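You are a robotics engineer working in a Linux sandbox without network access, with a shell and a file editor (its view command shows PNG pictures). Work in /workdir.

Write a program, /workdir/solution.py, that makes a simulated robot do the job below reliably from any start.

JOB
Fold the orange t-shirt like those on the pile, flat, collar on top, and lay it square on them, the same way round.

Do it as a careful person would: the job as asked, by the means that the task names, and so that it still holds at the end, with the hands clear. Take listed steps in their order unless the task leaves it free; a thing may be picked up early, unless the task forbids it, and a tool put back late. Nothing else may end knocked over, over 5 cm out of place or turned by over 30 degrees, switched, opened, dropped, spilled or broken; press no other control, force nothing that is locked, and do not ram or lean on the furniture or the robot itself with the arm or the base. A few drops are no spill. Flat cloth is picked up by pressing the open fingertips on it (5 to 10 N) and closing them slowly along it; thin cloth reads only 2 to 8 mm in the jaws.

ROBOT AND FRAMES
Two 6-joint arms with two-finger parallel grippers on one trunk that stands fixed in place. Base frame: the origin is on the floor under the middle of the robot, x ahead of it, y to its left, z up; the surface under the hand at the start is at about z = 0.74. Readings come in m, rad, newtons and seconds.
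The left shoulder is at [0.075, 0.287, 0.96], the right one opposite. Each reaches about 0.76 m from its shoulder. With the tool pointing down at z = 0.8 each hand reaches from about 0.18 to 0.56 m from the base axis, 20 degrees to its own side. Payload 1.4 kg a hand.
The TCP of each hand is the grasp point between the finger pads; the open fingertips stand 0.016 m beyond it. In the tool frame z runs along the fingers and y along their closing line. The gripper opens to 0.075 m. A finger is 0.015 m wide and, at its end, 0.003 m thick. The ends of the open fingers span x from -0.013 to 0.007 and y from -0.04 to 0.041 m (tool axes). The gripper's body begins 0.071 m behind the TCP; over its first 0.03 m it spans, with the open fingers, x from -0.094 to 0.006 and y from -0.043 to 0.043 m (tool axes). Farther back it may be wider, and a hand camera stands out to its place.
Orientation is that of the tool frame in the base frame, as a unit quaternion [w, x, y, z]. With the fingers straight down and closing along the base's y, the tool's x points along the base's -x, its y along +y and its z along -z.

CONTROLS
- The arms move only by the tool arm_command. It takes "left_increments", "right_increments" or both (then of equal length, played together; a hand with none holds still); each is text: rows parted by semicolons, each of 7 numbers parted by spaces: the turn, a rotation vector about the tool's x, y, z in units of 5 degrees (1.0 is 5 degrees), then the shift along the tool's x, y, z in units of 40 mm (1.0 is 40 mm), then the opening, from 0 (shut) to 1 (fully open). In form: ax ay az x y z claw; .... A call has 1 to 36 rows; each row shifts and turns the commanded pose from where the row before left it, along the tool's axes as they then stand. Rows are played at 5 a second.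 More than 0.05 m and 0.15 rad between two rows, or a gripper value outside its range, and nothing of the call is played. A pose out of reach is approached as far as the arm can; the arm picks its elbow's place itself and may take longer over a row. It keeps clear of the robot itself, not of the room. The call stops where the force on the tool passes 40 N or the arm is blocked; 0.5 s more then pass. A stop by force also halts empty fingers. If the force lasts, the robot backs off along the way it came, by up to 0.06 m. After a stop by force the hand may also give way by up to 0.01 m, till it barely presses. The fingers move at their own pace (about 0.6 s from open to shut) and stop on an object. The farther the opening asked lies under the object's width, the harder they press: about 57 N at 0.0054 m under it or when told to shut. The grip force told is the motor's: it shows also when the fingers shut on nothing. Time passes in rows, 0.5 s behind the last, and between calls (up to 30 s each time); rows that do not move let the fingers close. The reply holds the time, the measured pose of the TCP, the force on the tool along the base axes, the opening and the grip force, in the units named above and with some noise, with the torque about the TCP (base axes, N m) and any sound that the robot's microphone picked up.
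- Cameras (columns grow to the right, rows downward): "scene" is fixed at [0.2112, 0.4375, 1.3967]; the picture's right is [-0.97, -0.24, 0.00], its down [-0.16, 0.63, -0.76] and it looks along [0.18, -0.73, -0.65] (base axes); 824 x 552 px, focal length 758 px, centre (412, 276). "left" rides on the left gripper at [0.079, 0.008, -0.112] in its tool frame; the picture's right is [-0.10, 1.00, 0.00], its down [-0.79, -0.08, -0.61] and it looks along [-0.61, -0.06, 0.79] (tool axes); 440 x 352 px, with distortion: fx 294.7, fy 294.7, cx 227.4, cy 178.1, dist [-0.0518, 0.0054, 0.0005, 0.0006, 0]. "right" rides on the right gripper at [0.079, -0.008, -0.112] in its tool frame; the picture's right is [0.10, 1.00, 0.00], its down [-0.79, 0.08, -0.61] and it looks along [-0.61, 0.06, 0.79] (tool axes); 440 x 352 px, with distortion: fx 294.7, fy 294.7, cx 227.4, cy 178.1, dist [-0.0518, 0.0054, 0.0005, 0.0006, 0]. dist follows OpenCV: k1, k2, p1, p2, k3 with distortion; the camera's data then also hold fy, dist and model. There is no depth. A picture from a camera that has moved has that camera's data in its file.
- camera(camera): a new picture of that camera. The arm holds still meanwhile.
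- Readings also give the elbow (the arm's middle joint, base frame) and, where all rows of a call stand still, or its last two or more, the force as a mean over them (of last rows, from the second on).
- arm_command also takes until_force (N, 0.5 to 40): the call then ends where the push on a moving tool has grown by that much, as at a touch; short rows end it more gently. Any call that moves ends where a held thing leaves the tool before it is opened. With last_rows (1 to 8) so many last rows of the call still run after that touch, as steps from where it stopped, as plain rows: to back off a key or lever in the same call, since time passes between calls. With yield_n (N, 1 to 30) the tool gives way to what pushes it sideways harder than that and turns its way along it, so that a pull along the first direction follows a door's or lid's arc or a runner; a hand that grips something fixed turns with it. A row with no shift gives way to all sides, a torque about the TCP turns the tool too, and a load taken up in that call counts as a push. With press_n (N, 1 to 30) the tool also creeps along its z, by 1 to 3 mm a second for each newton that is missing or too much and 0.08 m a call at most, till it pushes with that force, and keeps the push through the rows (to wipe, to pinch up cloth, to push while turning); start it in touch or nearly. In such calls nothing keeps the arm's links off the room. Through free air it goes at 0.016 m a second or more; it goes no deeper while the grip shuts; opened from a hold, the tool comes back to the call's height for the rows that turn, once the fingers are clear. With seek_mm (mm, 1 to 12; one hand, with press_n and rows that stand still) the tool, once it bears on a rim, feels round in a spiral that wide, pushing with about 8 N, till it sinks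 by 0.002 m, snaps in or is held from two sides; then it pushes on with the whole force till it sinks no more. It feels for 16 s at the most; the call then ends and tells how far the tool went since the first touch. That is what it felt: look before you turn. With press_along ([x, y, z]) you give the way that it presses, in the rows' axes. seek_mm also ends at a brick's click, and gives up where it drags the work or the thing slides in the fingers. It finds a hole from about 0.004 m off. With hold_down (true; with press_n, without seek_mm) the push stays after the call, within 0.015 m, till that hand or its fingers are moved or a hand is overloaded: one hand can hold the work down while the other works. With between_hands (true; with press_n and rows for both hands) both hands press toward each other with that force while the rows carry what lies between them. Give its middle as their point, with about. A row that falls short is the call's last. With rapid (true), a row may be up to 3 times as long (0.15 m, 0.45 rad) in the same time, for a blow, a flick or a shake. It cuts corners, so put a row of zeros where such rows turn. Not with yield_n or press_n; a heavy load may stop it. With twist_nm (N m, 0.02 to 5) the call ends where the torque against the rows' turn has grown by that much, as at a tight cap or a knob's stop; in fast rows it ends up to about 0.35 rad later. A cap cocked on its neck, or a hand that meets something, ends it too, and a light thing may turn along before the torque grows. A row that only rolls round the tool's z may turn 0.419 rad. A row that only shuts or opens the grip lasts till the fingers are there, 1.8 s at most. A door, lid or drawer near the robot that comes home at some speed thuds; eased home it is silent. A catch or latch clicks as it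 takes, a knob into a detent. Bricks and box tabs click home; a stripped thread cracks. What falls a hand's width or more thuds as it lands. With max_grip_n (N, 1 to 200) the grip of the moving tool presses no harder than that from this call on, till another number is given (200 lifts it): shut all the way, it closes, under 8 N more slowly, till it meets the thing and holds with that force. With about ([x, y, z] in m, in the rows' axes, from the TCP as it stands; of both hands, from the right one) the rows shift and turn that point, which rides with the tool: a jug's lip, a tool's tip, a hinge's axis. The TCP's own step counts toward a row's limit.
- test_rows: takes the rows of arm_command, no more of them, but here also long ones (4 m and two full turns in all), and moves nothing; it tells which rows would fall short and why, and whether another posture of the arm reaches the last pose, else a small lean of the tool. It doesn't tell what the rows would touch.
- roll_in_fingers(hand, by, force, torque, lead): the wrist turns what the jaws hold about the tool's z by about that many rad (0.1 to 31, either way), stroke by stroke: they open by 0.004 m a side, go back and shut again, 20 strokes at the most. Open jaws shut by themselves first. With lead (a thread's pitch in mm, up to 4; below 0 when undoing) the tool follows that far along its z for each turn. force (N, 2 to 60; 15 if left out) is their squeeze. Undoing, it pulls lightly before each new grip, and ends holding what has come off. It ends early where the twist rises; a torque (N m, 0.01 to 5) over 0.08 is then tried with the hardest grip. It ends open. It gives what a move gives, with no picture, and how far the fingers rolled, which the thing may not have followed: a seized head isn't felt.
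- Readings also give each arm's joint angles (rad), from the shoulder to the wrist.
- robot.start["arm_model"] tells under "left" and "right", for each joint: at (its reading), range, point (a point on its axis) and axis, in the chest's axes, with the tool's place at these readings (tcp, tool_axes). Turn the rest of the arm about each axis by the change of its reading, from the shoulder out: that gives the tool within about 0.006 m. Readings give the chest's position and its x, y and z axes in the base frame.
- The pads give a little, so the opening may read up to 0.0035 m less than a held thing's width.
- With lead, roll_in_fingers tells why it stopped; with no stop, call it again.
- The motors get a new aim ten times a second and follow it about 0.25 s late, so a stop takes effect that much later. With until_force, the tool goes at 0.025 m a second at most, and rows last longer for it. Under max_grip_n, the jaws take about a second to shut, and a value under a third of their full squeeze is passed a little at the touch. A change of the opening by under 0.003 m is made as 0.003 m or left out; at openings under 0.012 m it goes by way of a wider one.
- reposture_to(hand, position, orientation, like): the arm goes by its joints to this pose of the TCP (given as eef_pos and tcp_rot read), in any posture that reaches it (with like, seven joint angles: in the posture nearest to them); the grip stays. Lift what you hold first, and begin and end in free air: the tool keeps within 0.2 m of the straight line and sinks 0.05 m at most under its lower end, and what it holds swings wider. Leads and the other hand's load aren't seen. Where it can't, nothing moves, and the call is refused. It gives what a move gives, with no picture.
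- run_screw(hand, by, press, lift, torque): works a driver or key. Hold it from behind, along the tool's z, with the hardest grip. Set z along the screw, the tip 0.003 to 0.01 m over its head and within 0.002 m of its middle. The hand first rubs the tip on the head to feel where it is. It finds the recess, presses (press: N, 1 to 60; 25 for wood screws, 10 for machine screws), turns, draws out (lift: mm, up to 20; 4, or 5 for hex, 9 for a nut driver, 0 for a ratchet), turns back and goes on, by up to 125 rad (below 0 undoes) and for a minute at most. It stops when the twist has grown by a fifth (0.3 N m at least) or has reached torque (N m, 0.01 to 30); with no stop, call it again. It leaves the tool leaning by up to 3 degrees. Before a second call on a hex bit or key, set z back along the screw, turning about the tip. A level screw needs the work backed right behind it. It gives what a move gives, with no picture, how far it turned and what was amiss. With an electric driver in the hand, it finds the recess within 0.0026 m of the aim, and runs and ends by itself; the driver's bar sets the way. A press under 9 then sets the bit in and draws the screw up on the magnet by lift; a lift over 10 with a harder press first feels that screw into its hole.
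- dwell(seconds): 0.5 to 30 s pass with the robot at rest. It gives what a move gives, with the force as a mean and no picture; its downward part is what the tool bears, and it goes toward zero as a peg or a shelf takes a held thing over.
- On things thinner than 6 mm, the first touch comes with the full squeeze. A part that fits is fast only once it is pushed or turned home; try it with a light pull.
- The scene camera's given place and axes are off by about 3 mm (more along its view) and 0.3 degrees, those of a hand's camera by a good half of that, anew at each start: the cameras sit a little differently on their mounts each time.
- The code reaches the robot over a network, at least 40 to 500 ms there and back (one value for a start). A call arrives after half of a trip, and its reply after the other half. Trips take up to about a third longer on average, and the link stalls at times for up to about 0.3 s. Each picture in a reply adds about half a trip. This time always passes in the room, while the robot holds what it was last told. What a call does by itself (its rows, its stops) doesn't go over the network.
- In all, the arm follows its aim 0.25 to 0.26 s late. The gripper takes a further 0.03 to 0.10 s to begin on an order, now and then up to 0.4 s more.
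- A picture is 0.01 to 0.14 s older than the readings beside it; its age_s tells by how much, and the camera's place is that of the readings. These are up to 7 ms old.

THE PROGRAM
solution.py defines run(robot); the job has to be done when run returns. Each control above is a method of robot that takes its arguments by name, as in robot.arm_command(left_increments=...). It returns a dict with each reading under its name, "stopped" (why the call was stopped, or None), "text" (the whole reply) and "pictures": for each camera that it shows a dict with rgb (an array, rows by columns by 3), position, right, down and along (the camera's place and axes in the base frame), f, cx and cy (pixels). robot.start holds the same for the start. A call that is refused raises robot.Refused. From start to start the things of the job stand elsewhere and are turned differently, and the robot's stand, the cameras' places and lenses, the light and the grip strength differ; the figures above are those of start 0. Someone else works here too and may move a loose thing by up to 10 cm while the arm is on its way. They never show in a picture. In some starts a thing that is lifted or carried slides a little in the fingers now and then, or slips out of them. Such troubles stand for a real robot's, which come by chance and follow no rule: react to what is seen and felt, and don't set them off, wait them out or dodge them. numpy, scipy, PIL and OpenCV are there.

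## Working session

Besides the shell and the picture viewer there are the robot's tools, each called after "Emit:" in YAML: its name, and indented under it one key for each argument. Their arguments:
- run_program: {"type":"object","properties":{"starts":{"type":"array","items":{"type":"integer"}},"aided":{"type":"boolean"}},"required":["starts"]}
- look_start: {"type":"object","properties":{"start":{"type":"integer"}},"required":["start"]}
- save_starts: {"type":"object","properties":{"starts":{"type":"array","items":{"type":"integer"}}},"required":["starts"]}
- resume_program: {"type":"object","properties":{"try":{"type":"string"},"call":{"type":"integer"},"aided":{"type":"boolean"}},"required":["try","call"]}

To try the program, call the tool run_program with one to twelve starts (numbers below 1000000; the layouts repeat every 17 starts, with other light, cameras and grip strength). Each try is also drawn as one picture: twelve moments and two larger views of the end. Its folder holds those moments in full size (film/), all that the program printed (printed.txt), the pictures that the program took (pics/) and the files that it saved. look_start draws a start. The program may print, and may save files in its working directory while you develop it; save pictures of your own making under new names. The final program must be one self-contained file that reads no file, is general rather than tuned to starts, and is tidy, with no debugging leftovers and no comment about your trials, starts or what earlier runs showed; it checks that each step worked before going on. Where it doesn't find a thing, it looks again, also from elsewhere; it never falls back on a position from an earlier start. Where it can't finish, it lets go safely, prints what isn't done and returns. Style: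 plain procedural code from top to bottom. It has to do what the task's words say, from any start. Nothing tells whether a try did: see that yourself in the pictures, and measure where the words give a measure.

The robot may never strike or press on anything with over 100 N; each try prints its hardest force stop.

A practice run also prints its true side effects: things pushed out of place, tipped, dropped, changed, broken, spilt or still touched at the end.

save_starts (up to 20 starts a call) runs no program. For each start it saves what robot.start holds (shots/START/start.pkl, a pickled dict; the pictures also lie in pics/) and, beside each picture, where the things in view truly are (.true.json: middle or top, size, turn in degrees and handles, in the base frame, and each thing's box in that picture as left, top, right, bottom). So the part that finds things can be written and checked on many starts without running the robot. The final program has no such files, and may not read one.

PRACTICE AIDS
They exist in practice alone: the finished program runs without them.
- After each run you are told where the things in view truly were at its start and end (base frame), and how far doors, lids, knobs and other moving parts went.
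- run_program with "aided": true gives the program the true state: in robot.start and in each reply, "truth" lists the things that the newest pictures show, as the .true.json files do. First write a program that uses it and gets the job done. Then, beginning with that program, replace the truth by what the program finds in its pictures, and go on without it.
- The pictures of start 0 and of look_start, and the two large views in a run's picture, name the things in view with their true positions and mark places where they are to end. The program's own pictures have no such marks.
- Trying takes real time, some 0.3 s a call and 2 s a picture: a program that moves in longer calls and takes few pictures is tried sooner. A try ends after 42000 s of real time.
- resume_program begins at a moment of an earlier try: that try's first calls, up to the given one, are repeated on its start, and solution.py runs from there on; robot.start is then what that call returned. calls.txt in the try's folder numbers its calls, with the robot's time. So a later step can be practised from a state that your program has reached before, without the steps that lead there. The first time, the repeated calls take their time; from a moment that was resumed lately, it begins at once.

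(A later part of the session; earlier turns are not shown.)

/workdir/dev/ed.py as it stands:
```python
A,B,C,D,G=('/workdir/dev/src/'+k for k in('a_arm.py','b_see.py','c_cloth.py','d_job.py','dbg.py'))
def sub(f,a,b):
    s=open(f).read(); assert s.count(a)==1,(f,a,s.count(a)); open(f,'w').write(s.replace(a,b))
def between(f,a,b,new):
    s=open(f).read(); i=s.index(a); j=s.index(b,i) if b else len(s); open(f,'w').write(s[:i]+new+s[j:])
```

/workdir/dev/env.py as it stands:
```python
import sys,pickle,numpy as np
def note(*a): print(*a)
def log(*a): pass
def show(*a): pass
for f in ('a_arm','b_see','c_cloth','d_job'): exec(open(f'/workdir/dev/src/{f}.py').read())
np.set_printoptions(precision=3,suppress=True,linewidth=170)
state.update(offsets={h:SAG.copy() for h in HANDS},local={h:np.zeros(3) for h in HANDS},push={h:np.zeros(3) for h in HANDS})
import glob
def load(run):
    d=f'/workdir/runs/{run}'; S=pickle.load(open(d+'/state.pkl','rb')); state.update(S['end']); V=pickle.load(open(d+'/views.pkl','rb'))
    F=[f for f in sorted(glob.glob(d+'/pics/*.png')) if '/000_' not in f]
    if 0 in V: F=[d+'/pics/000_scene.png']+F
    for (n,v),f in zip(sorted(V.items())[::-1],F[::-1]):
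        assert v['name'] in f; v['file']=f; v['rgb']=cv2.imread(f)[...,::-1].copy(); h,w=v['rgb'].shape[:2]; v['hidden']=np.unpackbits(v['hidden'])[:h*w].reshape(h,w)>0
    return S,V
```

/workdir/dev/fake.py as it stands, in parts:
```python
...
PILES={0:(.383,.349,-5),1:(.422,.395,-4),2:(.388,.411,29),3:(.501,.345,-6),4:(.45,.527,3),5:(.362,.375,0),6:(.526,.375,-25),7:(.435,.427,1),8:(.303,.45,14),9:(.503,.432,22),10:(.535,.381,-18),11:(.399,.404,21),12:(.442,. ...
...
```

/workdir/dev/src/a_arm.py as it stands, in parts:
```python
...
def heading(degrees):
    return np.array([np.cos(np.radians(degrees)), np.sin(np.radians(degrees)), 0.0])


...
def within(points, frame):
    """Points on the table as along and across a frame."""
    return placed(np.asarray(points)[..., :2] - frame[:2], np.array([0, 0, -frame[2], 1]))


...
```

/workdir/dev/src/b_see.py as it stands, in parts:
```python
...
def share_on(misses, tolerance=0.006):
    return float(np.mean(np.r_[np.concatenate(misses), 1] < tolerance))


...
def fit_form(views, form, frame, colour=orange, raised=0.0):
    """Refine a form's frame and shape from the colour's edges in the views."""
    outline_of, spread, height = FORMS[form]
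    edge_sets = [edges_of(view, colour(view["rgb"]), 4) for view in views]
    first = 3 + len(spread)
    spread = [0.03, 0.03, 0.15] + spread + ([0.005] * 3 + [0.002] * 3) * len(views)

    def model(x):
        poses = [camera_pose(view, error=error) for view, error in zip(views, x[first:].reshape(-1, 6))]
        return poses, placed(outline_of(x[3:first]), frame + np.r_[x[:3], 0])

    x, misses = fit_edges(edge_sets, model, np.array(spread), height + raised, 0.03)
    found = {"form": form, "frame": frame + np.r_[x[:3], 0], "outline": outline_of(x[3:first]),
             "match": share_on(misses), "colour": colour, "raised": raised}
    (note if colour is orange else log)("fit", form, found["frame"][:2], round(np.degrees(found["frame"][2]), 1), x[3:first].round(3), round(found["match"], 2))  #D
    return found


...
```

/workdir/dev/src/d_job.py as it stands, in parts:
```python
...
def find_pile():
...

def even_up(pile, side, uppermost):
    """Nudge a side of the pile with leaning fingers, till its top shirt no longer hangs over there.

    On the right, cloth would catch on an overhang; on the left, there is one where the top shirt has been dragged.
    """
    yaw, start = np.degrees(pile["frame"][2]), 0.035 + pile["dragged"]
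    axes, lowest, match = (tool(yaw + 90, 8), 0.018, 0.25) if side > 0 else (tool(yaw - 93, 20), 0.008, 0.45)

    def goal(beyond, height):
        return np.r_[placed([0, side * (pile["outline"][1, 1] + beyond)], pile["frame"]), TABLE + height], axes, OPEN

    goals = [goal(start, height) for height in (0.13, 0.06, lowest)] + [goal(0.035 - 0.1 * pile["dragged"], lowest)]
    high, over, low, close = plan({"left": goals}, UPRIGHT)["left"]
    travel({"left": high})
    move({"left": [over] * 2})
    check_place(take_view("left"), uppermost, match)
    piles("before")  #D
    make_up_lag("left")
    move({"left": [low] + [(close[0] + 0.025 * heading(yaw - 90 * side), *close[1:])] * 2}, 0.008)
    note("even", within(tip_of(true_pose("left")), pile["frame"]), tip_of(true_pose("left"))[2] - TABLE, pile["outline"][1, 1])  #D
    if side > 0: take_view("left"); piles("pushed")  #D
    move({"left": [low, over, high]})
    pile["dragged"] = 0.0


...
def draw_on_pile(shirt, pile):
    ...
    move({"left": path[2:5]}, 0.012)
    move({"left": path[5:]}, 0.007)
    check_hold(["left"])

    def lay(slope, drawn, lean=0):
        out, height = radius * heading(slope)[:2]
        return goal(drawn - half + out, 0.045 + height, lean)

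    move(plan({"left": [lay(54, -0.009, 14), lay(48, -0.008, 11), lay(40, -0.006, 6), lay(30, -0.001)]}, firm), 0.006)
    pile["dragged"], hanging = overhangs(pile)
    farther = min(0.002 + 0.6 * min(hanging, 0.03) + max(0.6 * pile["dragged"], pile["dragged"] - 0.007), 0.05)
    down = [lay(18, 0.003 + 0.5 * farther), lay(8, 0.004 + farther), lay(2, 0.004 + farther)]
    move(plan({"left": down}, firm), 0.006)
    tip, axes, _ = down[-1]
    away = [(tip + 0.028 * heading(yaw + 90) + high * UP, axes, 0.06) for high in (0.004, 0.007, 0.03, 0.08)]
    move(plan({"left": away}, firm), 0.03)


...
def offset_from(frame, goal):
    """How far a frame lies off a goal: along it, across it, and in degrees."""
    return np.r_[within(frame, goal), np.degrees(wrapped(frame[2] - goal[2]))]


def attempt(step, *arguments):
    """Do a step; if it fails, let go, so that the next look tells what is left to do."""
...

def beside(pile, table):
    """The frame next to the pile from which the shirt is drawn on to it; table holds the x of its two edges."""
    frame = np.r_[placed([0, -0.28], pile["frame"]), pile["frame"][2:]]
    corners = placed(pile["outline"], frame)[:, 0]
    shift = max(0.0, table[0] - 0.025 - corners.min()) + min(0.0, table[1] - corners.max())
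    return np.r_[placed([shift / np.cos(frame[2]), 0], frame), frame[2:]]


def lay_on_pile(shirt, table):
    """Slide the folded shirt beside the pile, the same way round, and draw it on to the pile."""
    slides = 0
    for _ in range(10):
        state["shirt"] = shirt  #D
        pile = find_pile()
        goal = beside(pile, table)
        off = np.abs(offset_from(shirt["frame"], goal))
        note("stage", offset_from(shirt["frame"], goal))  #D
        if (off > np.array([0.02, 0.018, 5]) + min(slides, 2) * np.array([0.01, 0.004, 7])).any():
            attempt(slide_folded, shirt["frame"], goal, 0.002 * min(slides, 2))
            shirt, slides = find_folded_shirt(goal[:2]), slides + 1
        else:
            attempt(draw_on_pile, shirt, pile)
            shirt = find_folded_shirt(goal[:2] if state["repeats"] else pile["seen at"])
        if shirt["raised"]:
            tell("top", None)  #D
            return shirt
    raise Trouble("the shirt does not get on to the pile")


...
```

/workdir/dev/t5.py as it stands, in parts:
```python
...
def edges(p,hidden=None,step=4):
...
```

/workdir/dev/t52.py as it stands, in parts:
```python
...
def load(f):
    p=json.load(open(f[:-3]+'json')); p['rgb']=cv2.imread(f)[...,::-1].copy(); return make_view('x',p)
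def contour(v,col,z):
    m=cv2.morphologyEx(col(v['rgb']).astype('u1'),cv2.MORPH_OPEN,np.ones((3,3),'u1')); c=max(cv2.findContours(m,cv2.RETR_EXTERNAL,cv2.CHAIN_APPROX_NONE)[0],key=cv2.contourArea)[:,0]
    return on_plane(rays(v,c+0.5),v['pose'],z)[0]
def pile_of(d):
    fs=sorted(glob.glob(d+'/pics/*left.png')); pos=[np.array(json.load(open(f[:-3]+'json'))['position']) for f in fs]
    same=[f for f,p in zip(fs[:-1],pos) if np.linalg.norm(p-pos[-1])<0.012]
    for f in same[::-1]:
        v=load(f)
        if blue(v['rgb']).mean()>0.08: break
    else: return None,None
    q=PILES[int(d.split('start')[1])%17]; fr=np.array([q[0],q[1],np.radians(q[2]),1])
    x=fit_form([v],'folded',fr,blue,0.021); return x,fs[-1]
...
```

View /tmp/g.png

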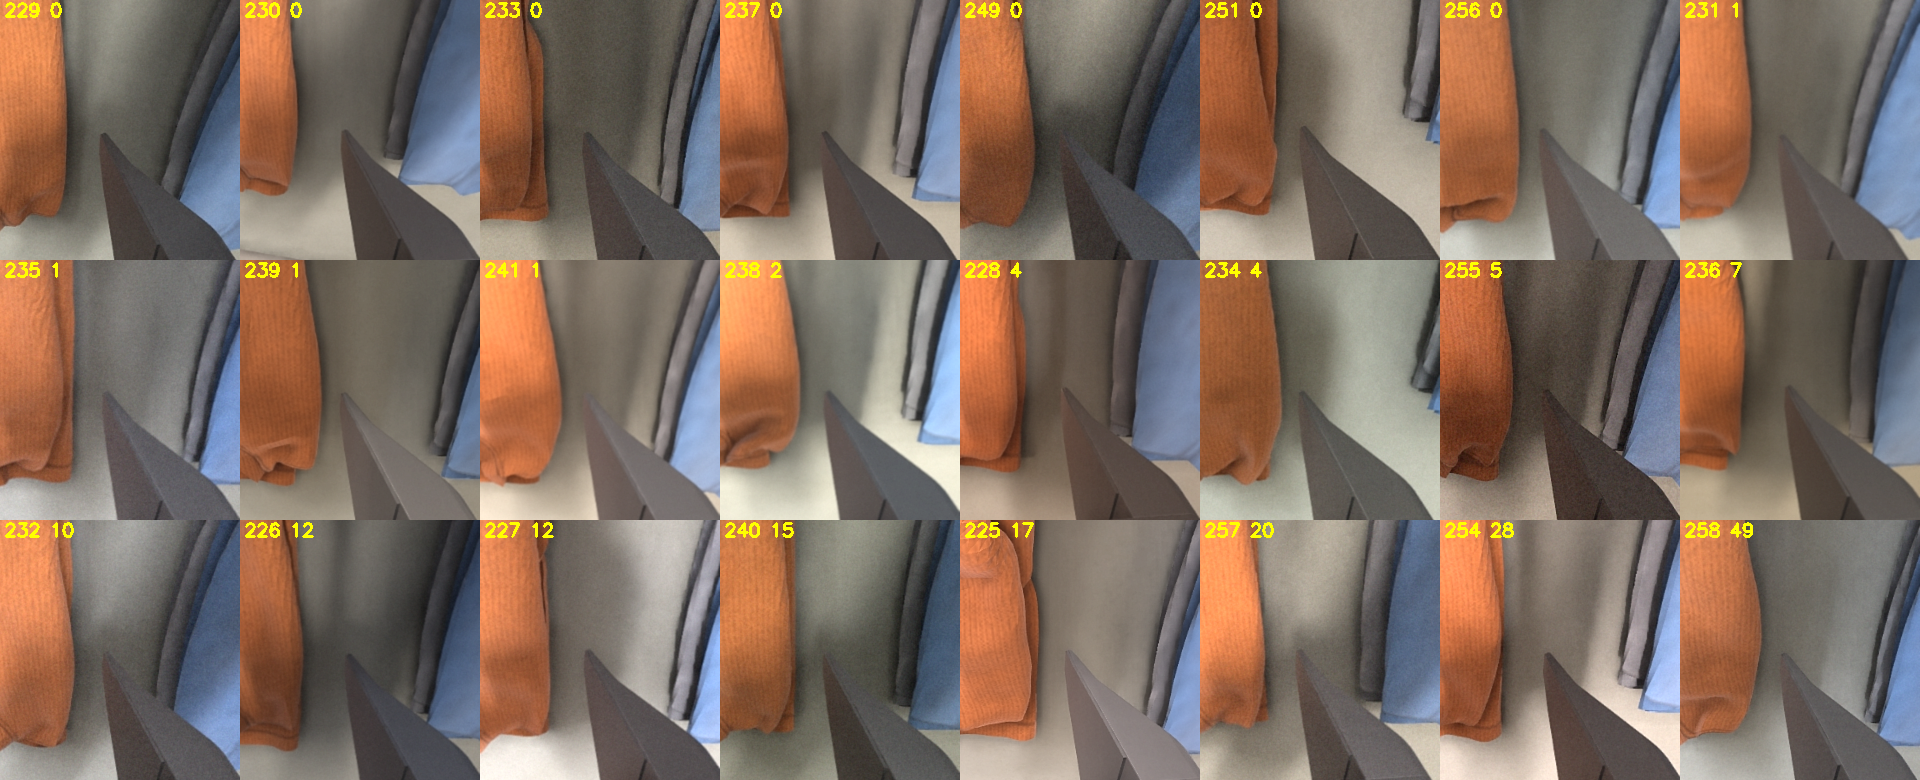

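```bash
cd /workdir/dev; cat > t97.py <<'E'
from t52 import *
T={237:((.356,.334,-98),None,(.357,.33,-100)),238:((.383,.349,-95),(.387,.358,-96),(.383,.347,-96)),239:((.422,.395,-94),None,(.422,.392,-96)),
240:((.388,.411,-61),(.379,.425,-60),(.388,.413,-63)),241:((.501,.345,-96),(.505,.352,-97),(.502,.342,-97)),254:((.356,.334,-98),(.345,.349,-101),(.351,.319,-102)),
255:((.383,.349,-95),(.384,.369,-94),(.383,.349,-96)),256:((.422,.395,-94),(.424,.405,-95),(.422,.393,-96)),257:((.388,.411,-61),(.367,.418,-65),(.388,.412,-63)),
258:((.501,.345,-96),(.472,.349,-101),(.495,.323,-99)),249:((.399,.404,-69),(.389,.419,-66),(.399,.411,-69)),251:((.427,.36,-117),(.434,.367,-119),(.428,.365,-118))}
for s,(b0,b1,g1) in T.items():
    d='/workdir/runs/151_start%d'%s
    fs=sorted(glob.glob(d+'/pics/*left.png')); pos=[np.array(json.load(open(f[:-3]+'json'))['position']) for f in fs]
    first=[f for f,p in zip(fs[:-1],pos) if np.linalg.norm(p-pos[-1])<0.015][0]
    q=PILES[s%17]; v=load(first); x=fit_form([v],'folded',np.array([q[0],q[1],np.radians(q[2]),1]),blue,0.021)
    B=within(contour(v,blue,0.773),x['frame'])*1000; box=np.r_[B.min(0),B.max(0)]
    C=contour(load(fs[-1]),orange,0.793); o=[]
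    for t in (b1,g1):
        if t is None: fr=pile_of(d)[0]['frame']
        else: fr=x['frame']+[t[0]-b0[0],t[1]-b0[1],np.radians(t[2]-b0[2]),0]
        Q=within(C,fr)*1000; o.append((np.r_[Q.min(0),Q.max(0)]-box).round().astype(int))
    print(s,'blue box',(box[2:]-box[:2]).round(),'edges(fold,right,top,left) vs blue',o[0],'vs grey',o[1],'size diff',o[0][2:]-o[0][:2])
E
python3 t97.py
```

```text
237 blue box [240. 214.] edges(fold,right,top,left) vs blue [-3  2  7  1] vs grey [-4 18  8 19] size diff [10 -1]
238 blue box [232. 206.] edges(fold,right,top,left) vs blue [10  3 14 12] vs grey [13 15 17 23] size diff [4 9]
239 blue box [235. 210.] edges(fold,right,top,left) vs blue [1 0 8 4] vs grey [ 0 10  7 16] size diff [7 4]
240 blue box [238. 214.] edges(fold,right,top,left) vs blue [ 8 -5 11 -2] vs grey [ 5 13 11 16] size diff [3 3]
241 blue box [230. 205.] edges(fold,right,top,left) vs blue [-10  -7   3   4] vs grey [-8  3  4 15] size diff [13 11]
254 blue box [241. 214.] edges(fold,right,top,left) vs blue [  9  -6  17 -13] vs grey [-3 23  5 16] size diff [ 8 -7]
255 blue box [233. 207.] edges(fold,right,top,left) vs blue [ 6 -5 10 -1] vs grey [ 4 18 10 20] size diff [4 4]
256 blue box [233. 209.] edges(fold,right,top,left) vs blue [ 1  0 16 -1] vs grey [ 3 14 17 13] size diff [15 -1]
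257 blue box [235. 211.] edges(fold,right,top,left) vs blue [  6  -8  14 -12] vs grey [-11   6  -4   0] size diff [ 8 -4]
258 blue box [230. 205.] edges(fold,right,top,left) vs blue [ 13 -19  18   1] vs grey [-17  -2 -10  21] size diff [ 5 20]
249 blue box [231. 206.] edges(fold,right,top,left) vs blue [ 3 -2 14 12] vs grey [-5 12  9 26] size diff [11 14]
251 blue box [231. 206.] edges(fold,right,top,left) vs blue [-2 13  3 17] vs grey [ 4 17  7 21] size diff [5 4]
```

```bash
cd /workdir/dev; ls /workdir/shots/4 /workdir/shots/4/pics; grep -n "PILES" fake.py | head -3 | cut -c1-400; grep -l grey /workdir/shots/*/pics/*.true.json | wc -l; grep -rl "grey" /workdir/runs/147_start*/printed.txt | head -3
```

```text
/workdir/shots/4:
pics
start.pkl

/workdir/shots/4/pics:
000_left.json
000_left.png
000_left.true.json
000_right.json
000_right.png
000_right.true.json
000_scene.json
000_scene.png
000_scene.true.json
6:PILES={0:(.383,.349,-5),1:(.422,.395,-4),2:(.388,.411,29),3:(.501,.345,-6),4:(.45,.527,3),5:(.362,.375,0),6:(.526,.375,-25),7:(.435,.427,1),8:(.303,.45,14),9:(.503,.432,22),10:(.535,.381,-18),11:(.399,.404,21),12:(.442,.472,-1),13:(.427,.36,-27),14:(.461,.351,-9),15:(.515,.451,18),16:(.356,.334,-8)}
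11:        o,u,v=frame(s.T['orange t-shirt']); s.frame=np.r_[o[:2],np.arctan2(u[1],u[0]),1]; s.form='flat'; s.z=0; p=PILES[i]; s.pile=np.array([p[0],p[1],np.radians(p[2]),1]); s.worst={}
45
/workdir/runs/147_start130/printed.txt
/workdir/runs/147_start132/printed.txt
/workdir/runs/147_start182/printed.txt
```

```bash
cd /workdir/dev; cat > t98.py <<'E'
from t52 import *
for d in sorted(glob.glob('/workdir/runs/150*')):
    s=int(d.split('start')[1])
    fs=sorted(glob.glob(d+'/pics/*left.png')); pos=[np.array(json.load(open(f[:-3]+'json'))['position']) for f in fs]
    first=[f for f,p in zip(fs[:-1],pos) if np.linalg.norm(p-pos[-1])<0.015][0]
    q=PILES[s%17]; v=load(first); x=fit_form([v],'folded',np.array([q[0],q[1],np.radians(q[2]),1]),blue,0.021)
    B=within(contour(v,blue,0.773),x['frame'])*1000; box=np.r_[B.min(0),B.max(0)]
    Q=within(contour(load(fs[-1]),orange,0.793),x['frame'])*1000; o=(np.r_[Q.min(0),Q.max(0)]-box).round().astype(int)
    print(s,first[-12:],'edges(fold,right,top,left) vs pile at the start',o,'size diff',o[2:]-o[:2])
E
python3 t98.py
```

```text
225 019_left.png edges(fold,right,top,left) vs pile at the start [ 6 10  4 20] size diff [-2 10]
226 019_left.png edges(fold,right,top,left) vs pile at the start [11  7 17  9] size diff [6 2]
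227 019_left.png edges(fold,right,top,left) vs pile at the start [ 5 18 12 22] size diff [7 4]
228 019_left.png edges(fold,right,top,left) vs pile at the start [ 3 22  4 34] size diff [ 1 12]
229 019_left.png edges(fold,right,top,left) vs pile at the start [-6 13 10 12] size diff [16 -1]
230 019_left.png edges(fold,right,top,left) vs pile at the start [-3  3 -1  9] size diff [2 6]
231 019_left.png edges(fold,right,top,left) vs pile at the start [ 0 12  5 14] size diff [5 2]
232 019_left.png edges(fold,right,top,left) vs pile at the start [-5 19  7 19] size diff [12  0]
233 019_left.png edges(fold,right,top,left) vs pile at the start [ 1  6  6 11] size diff [5 5]
234 019_left.png edges(fold,right,top,left) vs pile at the start [ 3 16  2  4] size diff [ -1 -12]
235 019_left.png edges(fold,right,top,left) vs pile at the start [-2 13  3 11] size diff [ 5 -2]
236 019_left.png edges(fold,right,top,left) vs pile at the start [ 1 17  5 19] size diff [4 2]
```

```bash
cd /workdir/dev; cat t87.py; cat t93.py; grep -n "grey" /workdir/runs/147_start130/printed.txt | cut -c1-250; grep -n "def piles" -A14 *.py | head -40; grep -n "#D" src/d_job.py; ls /workdir/runs | sed 's/_.*//' | uniq -c | tail -60 | tr '\n' ' ' | tr -s ' '
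```

```text
# cuffs' true places in the strip, before the draw and at the end
from env import *
R=[]
for d in [k for a in sys.argv[1:] for k in sorted(glob.glob('/workdir/runs/'+a))]:
    try: L=pickle.load(open(d+'/log.pkl','rb')); S=pickle.load(open(d+'/state.pkl','rb'))
    except Exception: continue
    T=[(n,tag,o) for n,tag,r,_ in L for o in r.get('truth',[]) if 'own_corners' in o]
    dr=[n for n,tag,r,_ in L if tag.startswith('pinch<draw')]; hf=[n for n,tag,r,_ in L if 'fold_in_half' in tag]
    if not dr or not hf or not T or not any('pat_flat' in k[1] for k in L): continue
    n0=dr[-1]; sh=S[n0][0]['shirt']; st=S[hf[0]][0]['shirt']; pl=S[n0][0]['pile']
    a=[o for n,_,o in T if n<hf[0]][-1]; b=[o for n,_,o in T if n<n0-1][-1]; e=T[-1][2]
    cs=within(np.array(a['own_corners']),st['frame'])[2:]; cb=within(np.array(b['own_corners']),sh['frame'])[2:]; C=within(np.array(e['corners']),pl['frame']); ce=within(np.array(e['own_corners']),pl['frame'])[2:]-C.mean(0)
    B=within(np.array(b['corners']),sh['frame']); fb=np.sort(B[np.argsort(B[:,0])[2:],1]); nb=within(np.array(b['neck']),sh['frame'])[1]
    fr=np.sort(C[np.argsort(C[:,0])[2:],1]); nk=within(np.array(e['neck']),pl['frame'])[1]
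    R.append(np.r_[int(d.split('/')[-1][:3]),int(d.split('start')[1]),1e3*np.r_[st['outline'][1:3,1].mean(),-st['outline'][-3:-1,1].mean(),cs.ravel(),cb.ravel(),fb-nb,ce.ravel(),fr-nk,np.ptp(fr)]])
R=np.array(R); R=R[np.argsort(R[:,-1])]; np.save('/tmp/R.npy',R)
print(*[f'{k:>4}' for k in 'run n L R s1a s1x s2a s2x b1a b1x b2a b2x bR bL e1a e1x e2a e2x eR eL wid'.split()])
for r in R: print(*[f'{k:4.0f}' for k in r])
print(*[f'{k:4.0f}' for k in R.mean(0)]); print(*[f'{k:4.0f}' for k in R.std(0)]); print(*[f'{k*100:4.0f}' for k in np.corrcoef(R.T)[-1]])
# rectified views: strip, after half fold, before the draw, after the draw, end
from env import *
rows=[]
for a in sys.argv[1:]:
    run=glob.glob('/workdir/runs/'+a)[0].split('/')[-1]; S,V=load(run); L=pickle.load(open(f'/workdir/runs/{run}/log.pkl','rb')); ims=[]
    hf=[n for n,tag,r,_ in L if 'fold_in_half' in tag]; dr=[n for n,tag,r,_ in L if 'draw_on' in tag]; sl=[n for n,tag,r,_ in L if 'slide_folded' in tag]; K=sorted(V)
    st=S[hf[0]][0]['shirt']['frame']; pl=S['end']['pile']['frame']
    for n,fr,z in (([k for k in K if k<hf[0] and V[k]['name']=='right'][-1],np.r_[placed([0.12,0],st),st[2]+np.pi,1],0.746),([k for k in K if k<hf[0] and V[k]['name']=='right'][-1],np.r_[placed([0.36,0],st),st[2]+np.pi,1],0.746),([k for k in K if k>hf[-1] and V[k]['name']=='right'][0],S[sl[0]][0]['shirt']['frame'],0.752),([k for k in K if k>sl[-1]][0],S[dr[0]][0]['shirt']['frame'],0.752),([k for k in K if k>dr[-1]][0],pl,0.795),(K[-1],pl,0.795)):
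        v=V[n]; G=placed(np.stack(np.meshgrid(np.linspace(0.14,-0.14,250),np.linspace(0.14,-0.14,250),indexing='ij'),-1),fr)
        pix=project(v,np.concatenate([G,np.full((*G.shape[:2],1),z)],-1),camera_pose(v)).astype('f4'); im=cv2.remap(v['rgb'],pix[...,0],pix[...,1],cv2.INTER_CUBIC)
        g=im[...,0].astype(float); m=np.median(g[orange(im)]); im=np.clip((g/m-0.5)*360,0,255).astype('u1'); cv2.putText(im,run[-3:],(4,14),0,0.5,255,1,cv2.LINE_AA); ims.append(im)
    rows.append(np.hstack(ims))
cv2.imwrite('/tmp/s.png',np.vstack(rows))
1:before blue [0, 0] 0 grey [3, 3] -1; after blue [-3, 12] 2 grey [2, 6] -1; start blue [0, 0] 0 sep 18 ; [117] off slide 0.018 hang -0.0
21:        note("survey", frame, [round(share_on([miss]), 2) for miss in misses])  #D
35:        note("forms", np.array([area for _, area in found.values()]))  #D
69:            note("folded", found["frame"], round(found["match"], 2), np.array(shares))  #D
98:    note("place", (np.sum(inside & (votes > 0)) + 10) / (np.sum(inside | (votes > 0)) + 10))  #D
165:        show()  #D
289:    piles("before")  #D
292:    note("even", within(tip_of(true_pose("left")), pile["frame"]), tip_of(true_pose("left"))[2] - TABLE, pile["outline"][1, 1])  #D
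293:    if side > 0: take_view("left"); piles("pushed")  #D
302:    note("lying", found.mean())  #D
318:    note("off", "slide", round(dragged, 3), "hang", round(hanging, 3)); tell("s30", None)  #D
349:    piles("after"); tell("start", None)  #D
354:    note("gap", gap_of("left"))  #D
391:        if spot in (spots[2], spots[4]): tell("top")  #D
415:        state["shirt"] = shirt  #D
426:        show()  #D
444:        state["shirt"] = shirt  #D
448:        note("stage", offset_from(shirt["frame"], goal))  #D
456:            tell("top", None)  #D
464:    note("off", "pile", offset_from(shirt["frame"], pile["frame"]), shirt["outline"][2] * 2); tell("end", None)  #D
481:        state.update(half_width=half_width, table=table)  #D
 1 092 12 093 1 094 1 095 1 096 1 097 1 098 1 099 1 100 1 101 1 102 1 103 1 104 1 105 1 106 1 107 1 108 1 109 1 110 1 111 12 112 1 113 1 114 1 115 1 116 1 117 1 118 1 119 1 120 1 121 1 122 1 123 1 124 12 125 1 126 1 127 1 128 1 129 1 130 1 131 1 132 1 133 1 134 1 135 1 136 1 137 1 138 1 139 1 140 1 141 1 142 1 143 1 144 1 145 12 146 12 147 1 148 1 149 12 150 12 151 
```

```bash
cd /workdir/runs; for d in $(ls | sed 's/_.*//' | uniq | tail -75); do f=$(ls -d ${d}_* | head -1); echo -n "$d:$(grep -c 'def even_up' $f/solution.py) "; done; echo; cat /workdir/dev/mk.sh; ls /workdir/dev/x*.py | tail -5
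```

```text
077:0 078:0 079:0 080:0 081:0 082:0 083:0 084:0 085:0 086:0 087:0 088:0 089:0 090:0 091:0 092:0 093:0 094:0 095:0 096:0 097:0 098:0 099:0 100:0 101:0 102:1 103:1 104:1 105:1 106:1 107:1 108:1 109:1 110:1 111:1 112:1 113:1 114:1 115:1 116:1 117:1 118:1 119:1 120:1 121:1 122:1 123:1 124:1 125:1 126:1 127:1 128:1 129:1 130:1 131:1 132:1 133:1 134:1 135:1 136:1 137:1 138:1 139:1 140:1 141:1 142:1 143:1 144:1 145:1 146:1 147:1 148:1 149:1 150:1 151:1 
#!/bin/sh
# mk.sh [experiment|-] [run call] : dev build; the state is that at the call's end (commands) with what was known before the next call
cd /workdir/dev/src; cat a_arm.py b_see.py c_cloth.py d_job.py dbg.py > /workdir/solution.py
if [ -n "$1" ] && [ "$1" != - ]; then cat "$1" >> /workdir/solution.py; fi
if [ -n "$2" ]; then python3 - "$2" "$3" >> /workdir/solution.py <<'P'
import sys,pickle,base64
S=pickle.load(open(f'/workdir/runs/{sys.argv[1]}/state.pkl','rb')); n=int(sys.argv[2])
a,b=S[n]; s={**(b or S['end']),**{k:a[k] for k in ('command','local','push')}}
print(f"RESUME=({n},{base64.b64encode(pickle.dumps(s))!r})")
P
fils: cannot access '/workdir/dev/x*.py': No such file or directory
```

```bash
cd /workdir/runs; for d in 10[2-9]* 11* 12* 13* 14*; do l=$(grep -o "before blue.*" $d/printed.txt | head -1 | cut -c1-170); [ -n "$l" ] && echo "$d L$(( ${d##*start} % 17 )) $l"; done 2>&1 | cut -c1-190; cat /workdir/dev/src/dbg.py
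```

```text
102_start168 L15 before blue [0, 0] 0.0 grey [4, 6] -2.0 seen [-8, 21]
103_start172 L2 before blue [0, 0] 0.0 grey [0, 1] -2.0 seen [7, 9]
104_start166 L13 before blue [0, 0] 0.0 grey [-1, 5] -1.0 seen [-2, 7]
105_start155 L2 before blue [0, 0] 0.0 grey [0, 1] -2.0 seen [-4, 7]
106_start172 L2 before blue [0, 0] 0.0 grey [0, 1] -2.0 seen [7, 9]
107_start155 L2 before blue [0, 0] 0.0 grey [0, 1] -2.0 seen [-4, 7]
108_start166 L13 before blue [0, 0] 0.0 grey [-1, 5] -1.0 seen [-2, 7]
109_start168 L15 before blue [0, 0] 0.0 grey [4, 6] -2.0 seen [-8, 21]
110_start168 L15 before blue [0, 0] 0.0 grey [4, 6] -2.0 seen [-8, 21]
111_start166 L13 before blue [0, 0] 0.0 grey [-1, 5] -1.0 seen [-2, 7]
112_start179 L9 before blue [0, 0] 0 grey [3, 2] -2; after blue [1, 9] 0 grey [3, 2] -2; start blue [0, 0] 0 sep 19 ; [105] off slide 0.012 hang 0.007
112_start181 L11 before blue [0, 0] 0 grey [3, 3] -1; after blue [-2, 11] 2 grey [2, 6] -1; start blue [0, 0] 0 sep 11 ; [105] off slide -0.002 hang 0.023
112_start182 L12 before blue [0, 0] 0 grey [0, 0] -2; after blue [1, 10] 0 grey [0, 1] -2; start blue [0, 0] 0 sep 18 ; [106] off slide 0.017 hang 0.012
112_start183 L13 before blue [0, 0] 0 grey [-1, 5] -1; after blue [0, 8] 0 grey [-2, 6] -1; start blue [0, 0] 0 sep 23 ; Trying again: the left hand has not got all layers of the shirt.
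112_start185 L15 before blue [0, 0] 0 grey [4, 6] -2; after blue [-1, 7] 1 grey [4, 8] -1; start blue [0, 0] 0 sep 22 ; [104] off slide -0.001 hang 0.003
112_start186 L16 before blue [0, 0] 0 grey [2, -6] -2; after blue [1, 5] -1 grey [2, -5] -2; start blue [0, 0] 0 sep 25 ; [109] off slide 0.003 hang 0.008
112_start189 L2 before blue [0, 0] 0 grey [0, 1] -2; after blue [3, 9] -1 grey [1, 3] -2; start blue [0, 0] 0 sep 19 ; [106] off slide 0.002 hang -0.002
112_start191 L4 before blue [0, 0] 0 grey [3, 3] -1; after blue [1, 6] -1 grey [3, 4] -1; start blue [0, 0] 0 sep 21 ; [150] off slide 0.003 hang -0.002
112_start192 L5 before blue [0, 0] 0 grey [0, 1] -2; after blue [3, 8] -1 grey [1, 2] -2; start blue [0, 0] 0 sep 18 ; [108] off slide 0.003 hang 0.007
112_start193 L6 before blue [0, 0] 0 grey [-1, 4] -1; after blue [1, 7] -1 grey [-1, 5] -1; start blue [0, 0] 0 sep 16 ; Trying again: the left hand has not got all layers of the shirt.
112_start194 L7 before blue [0, 0] 0 grey [0, 2] -1; after blue [4, 18] -1 grey [2, 9] -1; start blue [0, 0] 0 sep 23 ; Trying again: the left hand has not got all layers of the shirt.
112_start195 L8 before blue [0, 0] 0 grey [5, 6] -1; after blue [3, 14] -1 grey [5, 9] -1; start blue [0, 0] 0 sep 14 ; Trying again: the left hand has not got all layers of the shirt.
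125_start196 L9 before blue [0, 0] 0 grey [3, 2] -2; after blue [-1, 5] 1 grey [2, 3] -1; start blue [0, 0] 0 sep 21 ; [115] off slide 0.027 hang -0.016
125_start197 L10 before blue [0, 0] 0 grey [0, -1] -1; after blue [-2, 6] 1 grey [0, -1] -1; start blue [0, 0] 0 sep 13 ; [119] off slide 0.006 hang 0.017
125_start198 L11 before blue [0, 0] 0 grey [3, 3] -1; after blue [-2, 9] 2 grey [3, 4] -1; start blue [0, 0] 0 sep 11 ; [107] off slide 0.003 hang 0.001
125_start199 L12 before blue [0, 0] 0 grey [0, 0] -2; after blue [2, 14] 0 grey [0, 4] -1; start blue [0, 0] 0 sep 18 ; [105] off slide 0.006 hang 0.009
125_start200 L13 before blue [0, 0] 0 grey [-1, 5] -1; after blue [1, 4] -1 grey [-1, 5] -1; start blue [0, 0] 0 sep 32 ; [118] off slide 0.014 hang -0.009
125_start201 L14 before blue [0, 0] 0 grey [2, -6] -1; after blue [2, 6] 0 grey [2, -5] -1; start blue [0, 0] 0 sep 16 ; [108] off slide 0.003 hang -0.005
125_start202 L15 before blue [0, 0] 0 grey [4, 6] -2; after blue [3, 9] -2 grey [5, 10] -2; start blue [0, 0] 0 sep 8 ; [106] off slide 0.013 hang 0.013
125_start204 L0 before blue [0, 0] 0 grey [0, -3] -1; after blue [1, 5] 0 grey [0, -2] -1; start blue [0, 0] 0 sep 12 ; [106] off slide 0.03 hang -0.005
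125_start206 L2 before blue [0, 0] 0 grey [0, 1] -2; after blue [0, 8] 0 grey [0, 1] -2; start blue [0, 0] 0 sep 14 ; [107] off slide 0.005 hang -0.008
125_start209 L5 before blue [0, 0] 0 grey [0, 1] -2; after blue [3, 8] -2 grey [1, 2] -2; start blue [0, 0] 0 sep 27 ; [110] off slide 0.005 hang 0.002
125_start211 L7 before blue [0, 0] 0 grey [0, 2] -1; after blue [2, 16] 0 grey [1, 7] -1; start blue [0, 0] 0 sep 19 ; [107] off slide 0.06 hang -0.022
147_start130 L11 before blue [0, 0] 0 grey [3, 3] -1; after blue [-3, 12] 2 grey [2, 6] -1; start blue [0, 0] 0 sep 18 ; [117] off slide 0.018 hang -0.0
147_start132 L13 before blue [0, 0] 0 grey [-1, 5] -1; after blue [2, 8] -2 grey [-1, 5] -1; start blue [0, 0] 0 sep 24 ; [119] off slide 0.003 hang -0.002
147_start182 L12 before blue [0, 0] 0 grey [0, 0] -2; after blue [1, 11] 0 grey [0, 2] -2; start blue [0, 0] 0 sep 10 ; [107] off slide 0.006 hang 0.009
147_start183 L13 before blue [0, 0] 0 grey [-1, 5] -1; after blue [-1, 8] 0 grey [-2, 6] -1; start blue [0, 0] 0 sep 32 ; [119] off slide -0.0 hang 0.009
147_start185 L15 before blue [0, 0] 0 grey [4, 6] -2; after blue [0, 9] 0 grey [3, 7] -1; start blue [0, 0] 0 sep 10 ; [105] off slide -0.001 hang 0.009
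147_start197 L10 before blue [0, 0] 0 grey [0, -1] -1; after blue [2, 7] -2 grey [1, 0] -1; start blue [0, 0] 0 sep 12 ; [119] off slide 0.005 hang 0.001
147_start200 L13 before blue [0, 0] 0 grey [-1, 5] -1; after blue [1, 3] -1 grey [-1, 5] -1; start blue [0, 0] 0 sep 14 ; [118] off slide 0.002 hang 0.004
147_start215 L11 before blue [0, 0] 0 grey [3, 3] -1; after blue [-1, 12] 2 grey [3, 5] -1; start blue [0, 0] 0 sep 22 ; [107] off slide -0.004 hang 0.018
147_start216 L12 before blue [0, 0] 0 grey [0, 0] -2; after blue [0, 7] 0 grey [0, 0] -2; start blue [0, 0] 0 sep 13 ; [106] off slide 0.021 hang 0.006
147_start220 L16 before blue [0, 0] 0 grey [2, -6] -2; after blue [3, 10] -1 grey [2, -5] -2; start blue [0, 0] 0 sep 13 ; [109] off slide -0.003 hang 0.004
147_start223 L2 before blue [0, 0] 0 grey [0, 1] -2; after blue [0, 11] -1 grey [1, 6] -2; start blue [0, 0] 0 sep 30 ; [108] off slide -0.001 hang -0.0
147_start224 L3 before blue [0, 0] 0 grey [1, -4] -1; after blue [2, 6] -1 grey [1, -3] -1; start blue [0, 0] 0 sep 6 ; [119] off slide 0.015 hang 0.018
148_start223 L2 before blue [0, 0] 0 grey [7, -40] -6; pushed blue [-11, -26] -8 grey [2, -52] -9; after blue [-11, -26] -8 grey [2, -52] -9; top 0.823; top 0.818; [129] off pile [-0.007
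149_start223 L2 before blue [0, 0] 0 grey [7, -40] -6; pushed blue [-11, -30] -7 grey [2, -52] -8; after blue [-11, -30] -7 grey [2, -52] -8; end blue [-11, -30] -7 [[-127, -120, 60], [8


import time, pickle, copy, base64
np.set_printoptions(precision=3, suppress=True, linewidth=170)
LOG=[]; SNAP={}; T0=time.time(); TXT=[]; TRUTH={}
def log(*a): TXT.append(' '.join(str(k) for k in a))
def note(*a):
    log('##',*a)
    if a[0] in ('EXC','!!','off'): print(f"[{state['robot'].n}]",*a)
def snap(): return copy.deepcopy({k:({a:b for a,b in v.items() if a!='colour'} if k in('pile','shirt') else v) for k,v in state.items() if k not in('robot','reply')})
class Spy:
    def __init__(s,robot,n=0): s.r=robot; s.start=robot.start; s.Refused=robot.Refused; s.n=n
    def __getattr__(s,name):
        def call(**k):
            import sys
            SNAP[s.n]=(SNAP.get(s.n,(snap(),))[0],snap())
            r=getattr(s.r,name)(**k); s.n+=1; SNAP[s.n]=(snap(),None)
            f=sys._getframe(1); tags=[]
            while f and len(tags)<4 and f.f_code.co_name not in ('run','_run'): tags.append(f.f_code.co_name); f=f.f_back
            tag='<'.join(t for t in tags if t not in ('move','take_view','job'))
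            LOG.append((s.n,tag,{k:v for k,v in r.items() if k!='pictures'},state['command'].copy())); TRUTH.update({t['name']:t for t in r.get('truth',[])})
            if name=='arm_command':
                for h in HANDS:
                    if h+'_increments' in k:
                        c=state['command'][h]; p=np.array(r[h+'_eef_pos']); w,x,y,z=r[h+'_tcp_rot']; R=Rotation.from_quat([x,y,z,w]).as_matrix()
                        log(f"[{s.n}] {tag} t={r['t']:.1f} w={time.time()-T0:.0f} n={k[h+'_increments'].count(';')+1} {h[0]} tip={tip_of((p,R,r[h+'_finger_gap'])).round(3)} err={((p-c[0])*1000).round()} F={np.round(r[h+'_ft_force'])} gap={r[h+'_finger_gap']} gf={r[h+'_finger_force']:.0f}")
                extra=[l for l in r['text'].split('\n') if not l.startswith(('left_','right_','chest','t:','left j','right j','stops so far'))]
                if extra: note('!!',extra)
            else: log(f"[{s.n}] {tag} {name} {k} w={time.time()-T0:.0f}")
            return r
        return call
VIEWS={}
_make_view=make_view
def make_view(name,picture):
    v=_make_view(name,picture); VIEWS[state['robot'].n]=v; return v
def dump():
    pickle.dump(LOG,open('log.pkl','wb')); SNAP['end']=snap(); pickle.dump(SNAP,open('state.pkl','wb')); open('log.txt','w').write('\n'.join(TXT)+'\n')
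    pickle.dump({n:{k:x for k,x in v.items() if k!='rgb'}|{'hidden':np.packbits(v['hidden'])} for n,v in VIEWS.items()},open('views.pkl','wb'))
RESUME=None; _run=run
def after(): pass
def job(): lay_on_pile(state['shirt'],state['table'])
def run(robot):
    spy=Spy(robot,RESUME[0] if RESUME else 0)
    try:
        if RESUME:
            begin(spy); state.update(pickle.loads(base64.b64decode(RESUME[1]))); state.get('pile',{}).update(colour=blue); state.get('shirt',{}).update(colour=orange); job()
        else: _run(spy)
        after()
    except Exception as e:
        import traceback; note('EXC',repr(e),[f'{f.name}:{f.lineno}' for f in traceback.extract_tb(e.__traceback__)[1:]])
        if type(robot).__name__=='Fake': raise
    finally: dump()
def show(cam='scene'):
    take_view(cam); log('    ',[(k['name'][7:11],k['centre'],k['yaw']+90,k['tilt']) for k in TRUTH.values() if 'yaw' in k], [(k['corners'],k['top_z'],k.get('own_corners'),k.get('neck')) for k in TRUTH.values() if 'corners' in k])
def inspect(frame,hand='left',z=0.79,dirs=(0,60,120,180,270)):
    mount = orthonormal(np.array([[-0.1 * SIDE[hand], 1, 0], [-0.79, -0.08 * SIDE[hand], -0.61],[-0.61, -0.06 * SIDE[hand], 0.79]]).T)
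    for d in dirs:
        dd,el,r,roll=(a.ravel() for a in np.meshgrid(np.radians(d+np.degrees(frame[2])+np.arange(-30,31,10)),np.radians(np.arange(15,56,5)),[0.24,0.28,0.32],np.radians(np.arange(0,360,15))))
        off=np.c_[np.cos(dd)*np.cos(el),np.sin(dd)*np.cos(el),np.sin(el)]; cam=np.r_[frame[:2],z]+r[:,None]*off; along=-off
        down=unit(-UP+along*along[:,2:]); down=down*np.cos(roll)[:,None]+np.cross(along,down)*np.sin(roll)[:,None]
        axes=np.stack([np.cross(down,along),down,along],-1)@mount.T; places=cam-axes@np.array([0.079,0.008*SIDE[hand],-0.112])
        f,b=strains(hand,places,axes,OPEN); ang=joints(hand,places,axes)[0]
        good=(f<-0.004).all(1)&(np.abs(ang[:,3:])<[1.42,1.4,1.93]).all(1)&(places[:,0]>0.2)&((b[0][...,2]-b[1]).min(1)>0.84)&((b[0][...,1]+b[1]).max(1)<max(0.62,frame[1]+0.2))
        if not good.any(): log('no inspect',d); continue
        k=np.where(good,-el-0.5*np.abs(wrapped(dd-np.radians(d)-frame[2]))-0.1*np.abs(wrapped(roll)),-99).argmax()
        p,R,g=aim_of(hand)
        travel({hand:(np.r_[frame[:2]-[0.05,0],1.0],tool(0,20),OPEN)}); travel({hand:(places[k],axes[k],OPEN)}); take_view(hand)
B0={}
def tell(label,cam='left'):
    cam and take_view(cam); b=[k for k in TRUTH.values() if 'blue' in k['name']]; o=[k for k in TRUTH.values() if 'corners' in k]
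    if not b or not o: return
    b,o=b[0],o[0]; b0=B0.setdefault('b',b); fr=np.r_[b0['centre'][:2],np.radians(b0['yaw']+90),1]; f=lambda p:(within(p,fr)*1000).round().astype(int).tolist()
    C=[f(c)+[round((c[2]-0.74)*1000)] for c in o['corners']]; m=np.mean(C,0); C.sort(key=lambda c:np.arctan2(c[1]-m[1],c[0]-m[0]))
    t=f"{label} blue {f(b['centre'])} {b['yaw']-b0['yaw']:.0f} {C} sep {np.linalg.norm(np.subtract(*o['own_corners'][:2]))*1e3:.0f} top {o['top_z']}"; print(t if label=='end' else f"{label} {o['top_z']}" if label=='top' else t[:t.index('[[')]+t[t.index('sep'):t.index('top')],end='\n' if label=='end' else '; '); log('TELL',t)
def piles(label):
    b=[k for k in TRUTH.values() if 'blue' in k['name']]; g=[k for k in TRUTH.values() if 'grey' in k['name']]
    if not b or not g: return
    b,g=b[0],g[0]; b0=B0.setdefault('p',b); fr=np.r_[b0['centre'][:2],np.radians(b0['yaw']+90),1]; f=lambda p:(within(p,fr)*1000).round().astype(int).tolist()
    print(label,'blue',f(b['centre']),round(b['yaw']-b0['yaw']),'grey',f(g['centre']),round(g['yaw']-b0['yaw']),end='; ')
```

```bash
cd /workdir/dev; cat > /tmp/e.py <<'E'
from ed import *
sub(D,'def even_up(pile, side, uppermost):','def even_up(pile, side, uppermost, stroke=0.025):')
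sub(D,'close[0] + 0.025 * heading(yaw - 90 * side)','close[0] + stroke * heading(yaw - 90 * side)')
sub(D,'[lay(54, -0.009, 14), lay(48, -0.008, 11), lay(40, -0.006, 6), lay(30, -0.001)]','[lay(54, -0.01, 14), lay(48, -0.01, 11), lay(40, -0.008, 6), lay(30, -0.003)]')
sub(D,'min(0.002 + 0.6 * min(hanging, 0.03) + max(0.6 * pile["dragged"], pile["dragged"] - 0.007), 0.05)','min(0.6 * min(hanging, 0.03) + max(0.75 * pile["dragged"], pile["dragged"] - 0.005), 0.05)')
sub(D,'[lay(18, 0.003 + 0.5 * farther), lay(8, 0.004 + farther), lay(2, 0.004 + farther)]','[lay(18, 0.002 + 0.5 * farther), lay(8, 0.003 + farther), lay(2, 0.003 + farther)]')
sub(D,'''        pile = find_pile()
        attempt(even_up, pile, -1, pile)
''','''        ready_pile()
''')
sub(D,'''def beside(pile, table):''','''def ready_pile():
    """Even up the pile's right side, a little farther each time, till its top shirt is seen to have given way."""
    pile = find_pile()
    for stroke in (0.02, 0.0235, 0.027):
        attempt(even_up, pile, -1, pile, stroke)
        if offset_from(find_pile()["frame"], pile["frame"])[1] > 0.004:
            break


def beside(pile, table):''')
sub(B,'''    found = {"form": form, "frame": frame + np.r_[x[:3], 0], "outline": outline_of(x[3:first]),
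             "match": share_on(misses), "colour": colour, "raised": raised}
''','''    found = {"form": form, "frame": frame + np.r_[x[:3], 0], "outline": outline_of(x[3:first]),
             "match": share_on(misses), "colour": colour, "raised": raised}
''')
E
PYTHONPATH=.:$PYTHONPATH python3 /tmp/e.py; cat final.sh; grep -n -A4 'found = {"form": form' src/b_see.py; tail -3 src/b_see.py | cat -A | cut -c1-80; head -3 src/c_cloth.py | cat -A | cut -c1-80;  head -3 src/b_see.py | cat -A | cut -c1-80; sed -n 1,80p fake.py | cut -c1-220
```

```text
#!/bin/sh
cd /workdir/dev/src; cat a_arm.py b_see.py c_cloth.py d_job.py | grep -v '#D$' > /workdir/solution.py
292:    found = {"form": form, "frame": frame + np.r_[x[:3], 0], "outline": outline_of(x[3:first]),
293-             "match": share_on(misses), "colour": colour, "raised": raised}
294-    (note if colour is orange else log)("fit", form, found["frame"][:2], round(np.degrees(found["frame"][2]), 1), x[3:first].round(3), round(found["match"], 2))  #D
295-    return found
296-
def search_form(votes, form, yaws):$
    outline_of, spread, _ = FORMS[form]$
    return search(votes, outline_of(np.zeros(len(spread))), yaws)$
$
# ---------------------------------------------------------------- handling clot
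$
$
# ---------------------------------------------------------------- seeing$
$
# dry run: a stand-in robot that follows commands exactly and draws ideal results, to catch crashes, bad rows and collisions
import sys,os,pickle,numpy as np,cv2
from scipy.spatial.transform import Rotation as Rot
sys.path.insert(0,'/workdir/dev'); from vis0 import truths,project,frame
def RR(q): return Rot.from_quat([*q[1:],q[0]]).as_matrix()
PILES={0:(.383,.349,-5),1:(.422,.395,-4),2:(.388,.411,29),3:(.501,.345,-6),4:(.45,.527,3),5:(.362,.375,0),6:(.526,.375,-25),7:(.435,.427,1),8:(.303,.45,14),9:(.503,.432,22),10:(.535,.381,-18),11:(.399,.404,21),12:(.442,.
class Fake:
    Refused=RuntimeError; fake=1
    def __init__(s,i,G):
        s.G=G; s.start=pickle.load(open(f'/workdir/shots/{i}/start.pkl','rb')); s.T=truths(i); s.c={}; s.start['truth']=[]; s.r=dict(s.start); s.r['text']='t: 0'; s.r['pictures']={}
        o,u,v=frame(s.T['orange t-shirt']); s.frame=np.r_[o[:2],np.arctan2(u[1],u[0]),1]; s.form='flat'; s.z=0; p=PILES[i]; s.pile=np.array([p[0],p[1],np.radians(p[2]),1]); s.worst={}
        s.pose={h:(np.array(s.r[h+'_eef_pos']),RR(s.r[h+'_tcp_rot']),0.075) for h in ('left','right')}
    def arm_command(s,**k):
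        r=dict(s.r); r['stopped']=None; G=s.G
        rows={h:k[h+'_increments'].split(';') for h in ('left','right') if h+'_increments' in k}; n=len(next(iter(rows.values()))); assert n<=36 and all(len(v)==n for v in rows.values())
        for j in range(n):
            for h in rows:
                a=np.array(rows[h][j].split(),float); assert np.linalg.norm(a[:3])*np.radians(5)<0.1501 and np.linalg.norm(a[3:6])*0.04<0.0501 and 0<=a[6]<=1,(h,a)
                p,R,_=s.pose[h]; s.pose[h]=(p+R@a[3:6]*0.04,R@Rot.from_rotvec(np.radians(a[:3]*5)).as_matrix(),a[6]*0.075)
            keep=G['state']['local'],G['state']['offsets']; G['state']['local']={h:np.zeros(3) for h in s.pose}; G['state']['offsets']={h:np.zeros(6) for h in s.pose}
            F={h:G['strains'](h,*s.pose[h]) for h in s.pose}; G['state']['local'],G['state']['offsets']=keep
            for key,val in (('arms',G['overlaps'](F['left'][1],F['right'][1]).max()),*[(f'r{q}',max(F[h][0][q] for h in F)) for q in range(6)],('stand',max(F[h][0][6:28].max() for h in F)),('wall',(F['left'][1][0][:,1]+F
                if val>s.worst.get(key,(-9,))[0]: s.worst[key]=(round(float(val),3),G['state']['robot'].n+1 if hasattr(G['state']['robot'],'n') else 0)
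        for h in rows:
            p,R,g=s.pose[h]; low=G['tip_of']((p,R,g))[2]; p=p+[0,0,max(0,0.743-low)]; q=Rot.from_matrix(R).as_quat(); r[h+'_eef_pos']=list(p); r[h+'_tcp_rot']=[q[3],*q[:3]]; r[h+'_finger_gap']=max(0.007,g)
        r['t']+=0.2*n+0.7; s.r=r; return r
    def camera(s,camera):
        p=dict(s.start['pictures'][camera]); G=s.G
        if camera!='scene':
            P0,R0,P1,R1=np.array(s.start[camera+'_eef_pos']),RR(s.start[camera+'_tcp_rot']),np.array(s.r[camera+'_eef_pos']),RR(s.r[camera+'_tcp_rot']); Q=R1@R0.T
            p['position']=P1+Q@(p['position']-P0)
            for k in ('right','down','along'): p[k]=Q@p[k]
        im=np.full(p['rgb'].shape,140,'u1'); f,sp,z=G['FORMS'][s.form]; a=np.linspace(0,6.28,12)
        for O,fr,z,c in ((G['folded_outline'](np.array([-.008,-.003,.015])),s.pile,0.773,(70,100,150)),(np.c_[np.cos(a),np.sin(a)]*.028-[.052,0],s.pile,0.78,(60,60,60)),(f(np.zeros(len(sp))),s.frame,z+s.z,(220,120,60)))+
            O=np.vstack([np.linspace(a,b,20) for a,b in zip(O,np.roll(O,-1,0))]); W=np.c_[G['placed'](O,fr),np.full(len(O),z)]
            ok=(W-p['position'])@p['along']>0.45*np.linalg.norm(W-p['position'],axis=1)
            if ok.sum()>2: cv2.fillPoly(im,[np.clip(project(p,W[ok]),-5000,5000).astype('i4')],c)
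        p['rgb']=im; return {'pictures':{camera:p}}
def dry(i,quiet):
    G={'__name__':'sol'}
    if quiet: G['print']=lambda *a: (print(*a) if 'EXC' in str(a) or 'ot done' in str(a) or 'rying' in str(a) else None)
    exec(compile(open('/workdir/solution.py').read(),'solution.py','exec'),G); f=Fake(i,G); G['SAG'][:]=0
    if 'left_lying' in G: G['left_lying']=(lambda g:lambda s:g(s) and False)(G['left_lying'])
    def hook(name,after):
        if name not in G: return
        g=G[name]
        def w(*a): r=g(*a); after(*a); return r
        G[name]=w
    def side(shirt,side,*a): f.form='half' if side>0 else 'strip'; f.frame=np.r_[f.frame[:3],1]-[0.008,0,0,0]
    def half(shirt): f.form='folded'; f.frame=np.r_[G['placed']([0.12,0],f.frame),f.frame[2]+np.pi,1]
    def slid(a,b,*c): f.frame=b+(b-a)*[0,0,0,0]+([0.02,0,0.1,0] if abs(G['wrapped'](b[2]-a[2]))>1 else 0)
    def on(*a): f.frame=f.pile+[0,-0.005,0,0]; f.z=0.041
    hook('slide_strip',lambda fr,far:setattr(f,'frame',np.r_[np.clip(f.frame[0],0.18,0.214),f.frame[1:]])); hook('fold_side',side); hook('fold_in_half',half); hook('slide_folded',slid); hook('draw_on_pile',on); hook('nud
    g=G['work_frame']
    fs=G['fold_side']
    def fs2(shirt,side,goal,*a): fs(shirt,side,goal,*a); f.frame=np.r_[goal[:3],1]-[0.008,0,0,0]
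    G['fold_side']=fs2
    os.chdir('/tmp')
    try: G['run'](f)
    except Exception:
        if not quiet: raise
    print(i,f.form,f"t={f.r['t']:.0f}",{k:v for k,v in f.worst.items() if v[0]>0.003})
if __name__=='__main__':
    L=[int(a) for a in sys.argv[1:]] or range(17)
    for i in L: dry(i,len(L)>1)
```

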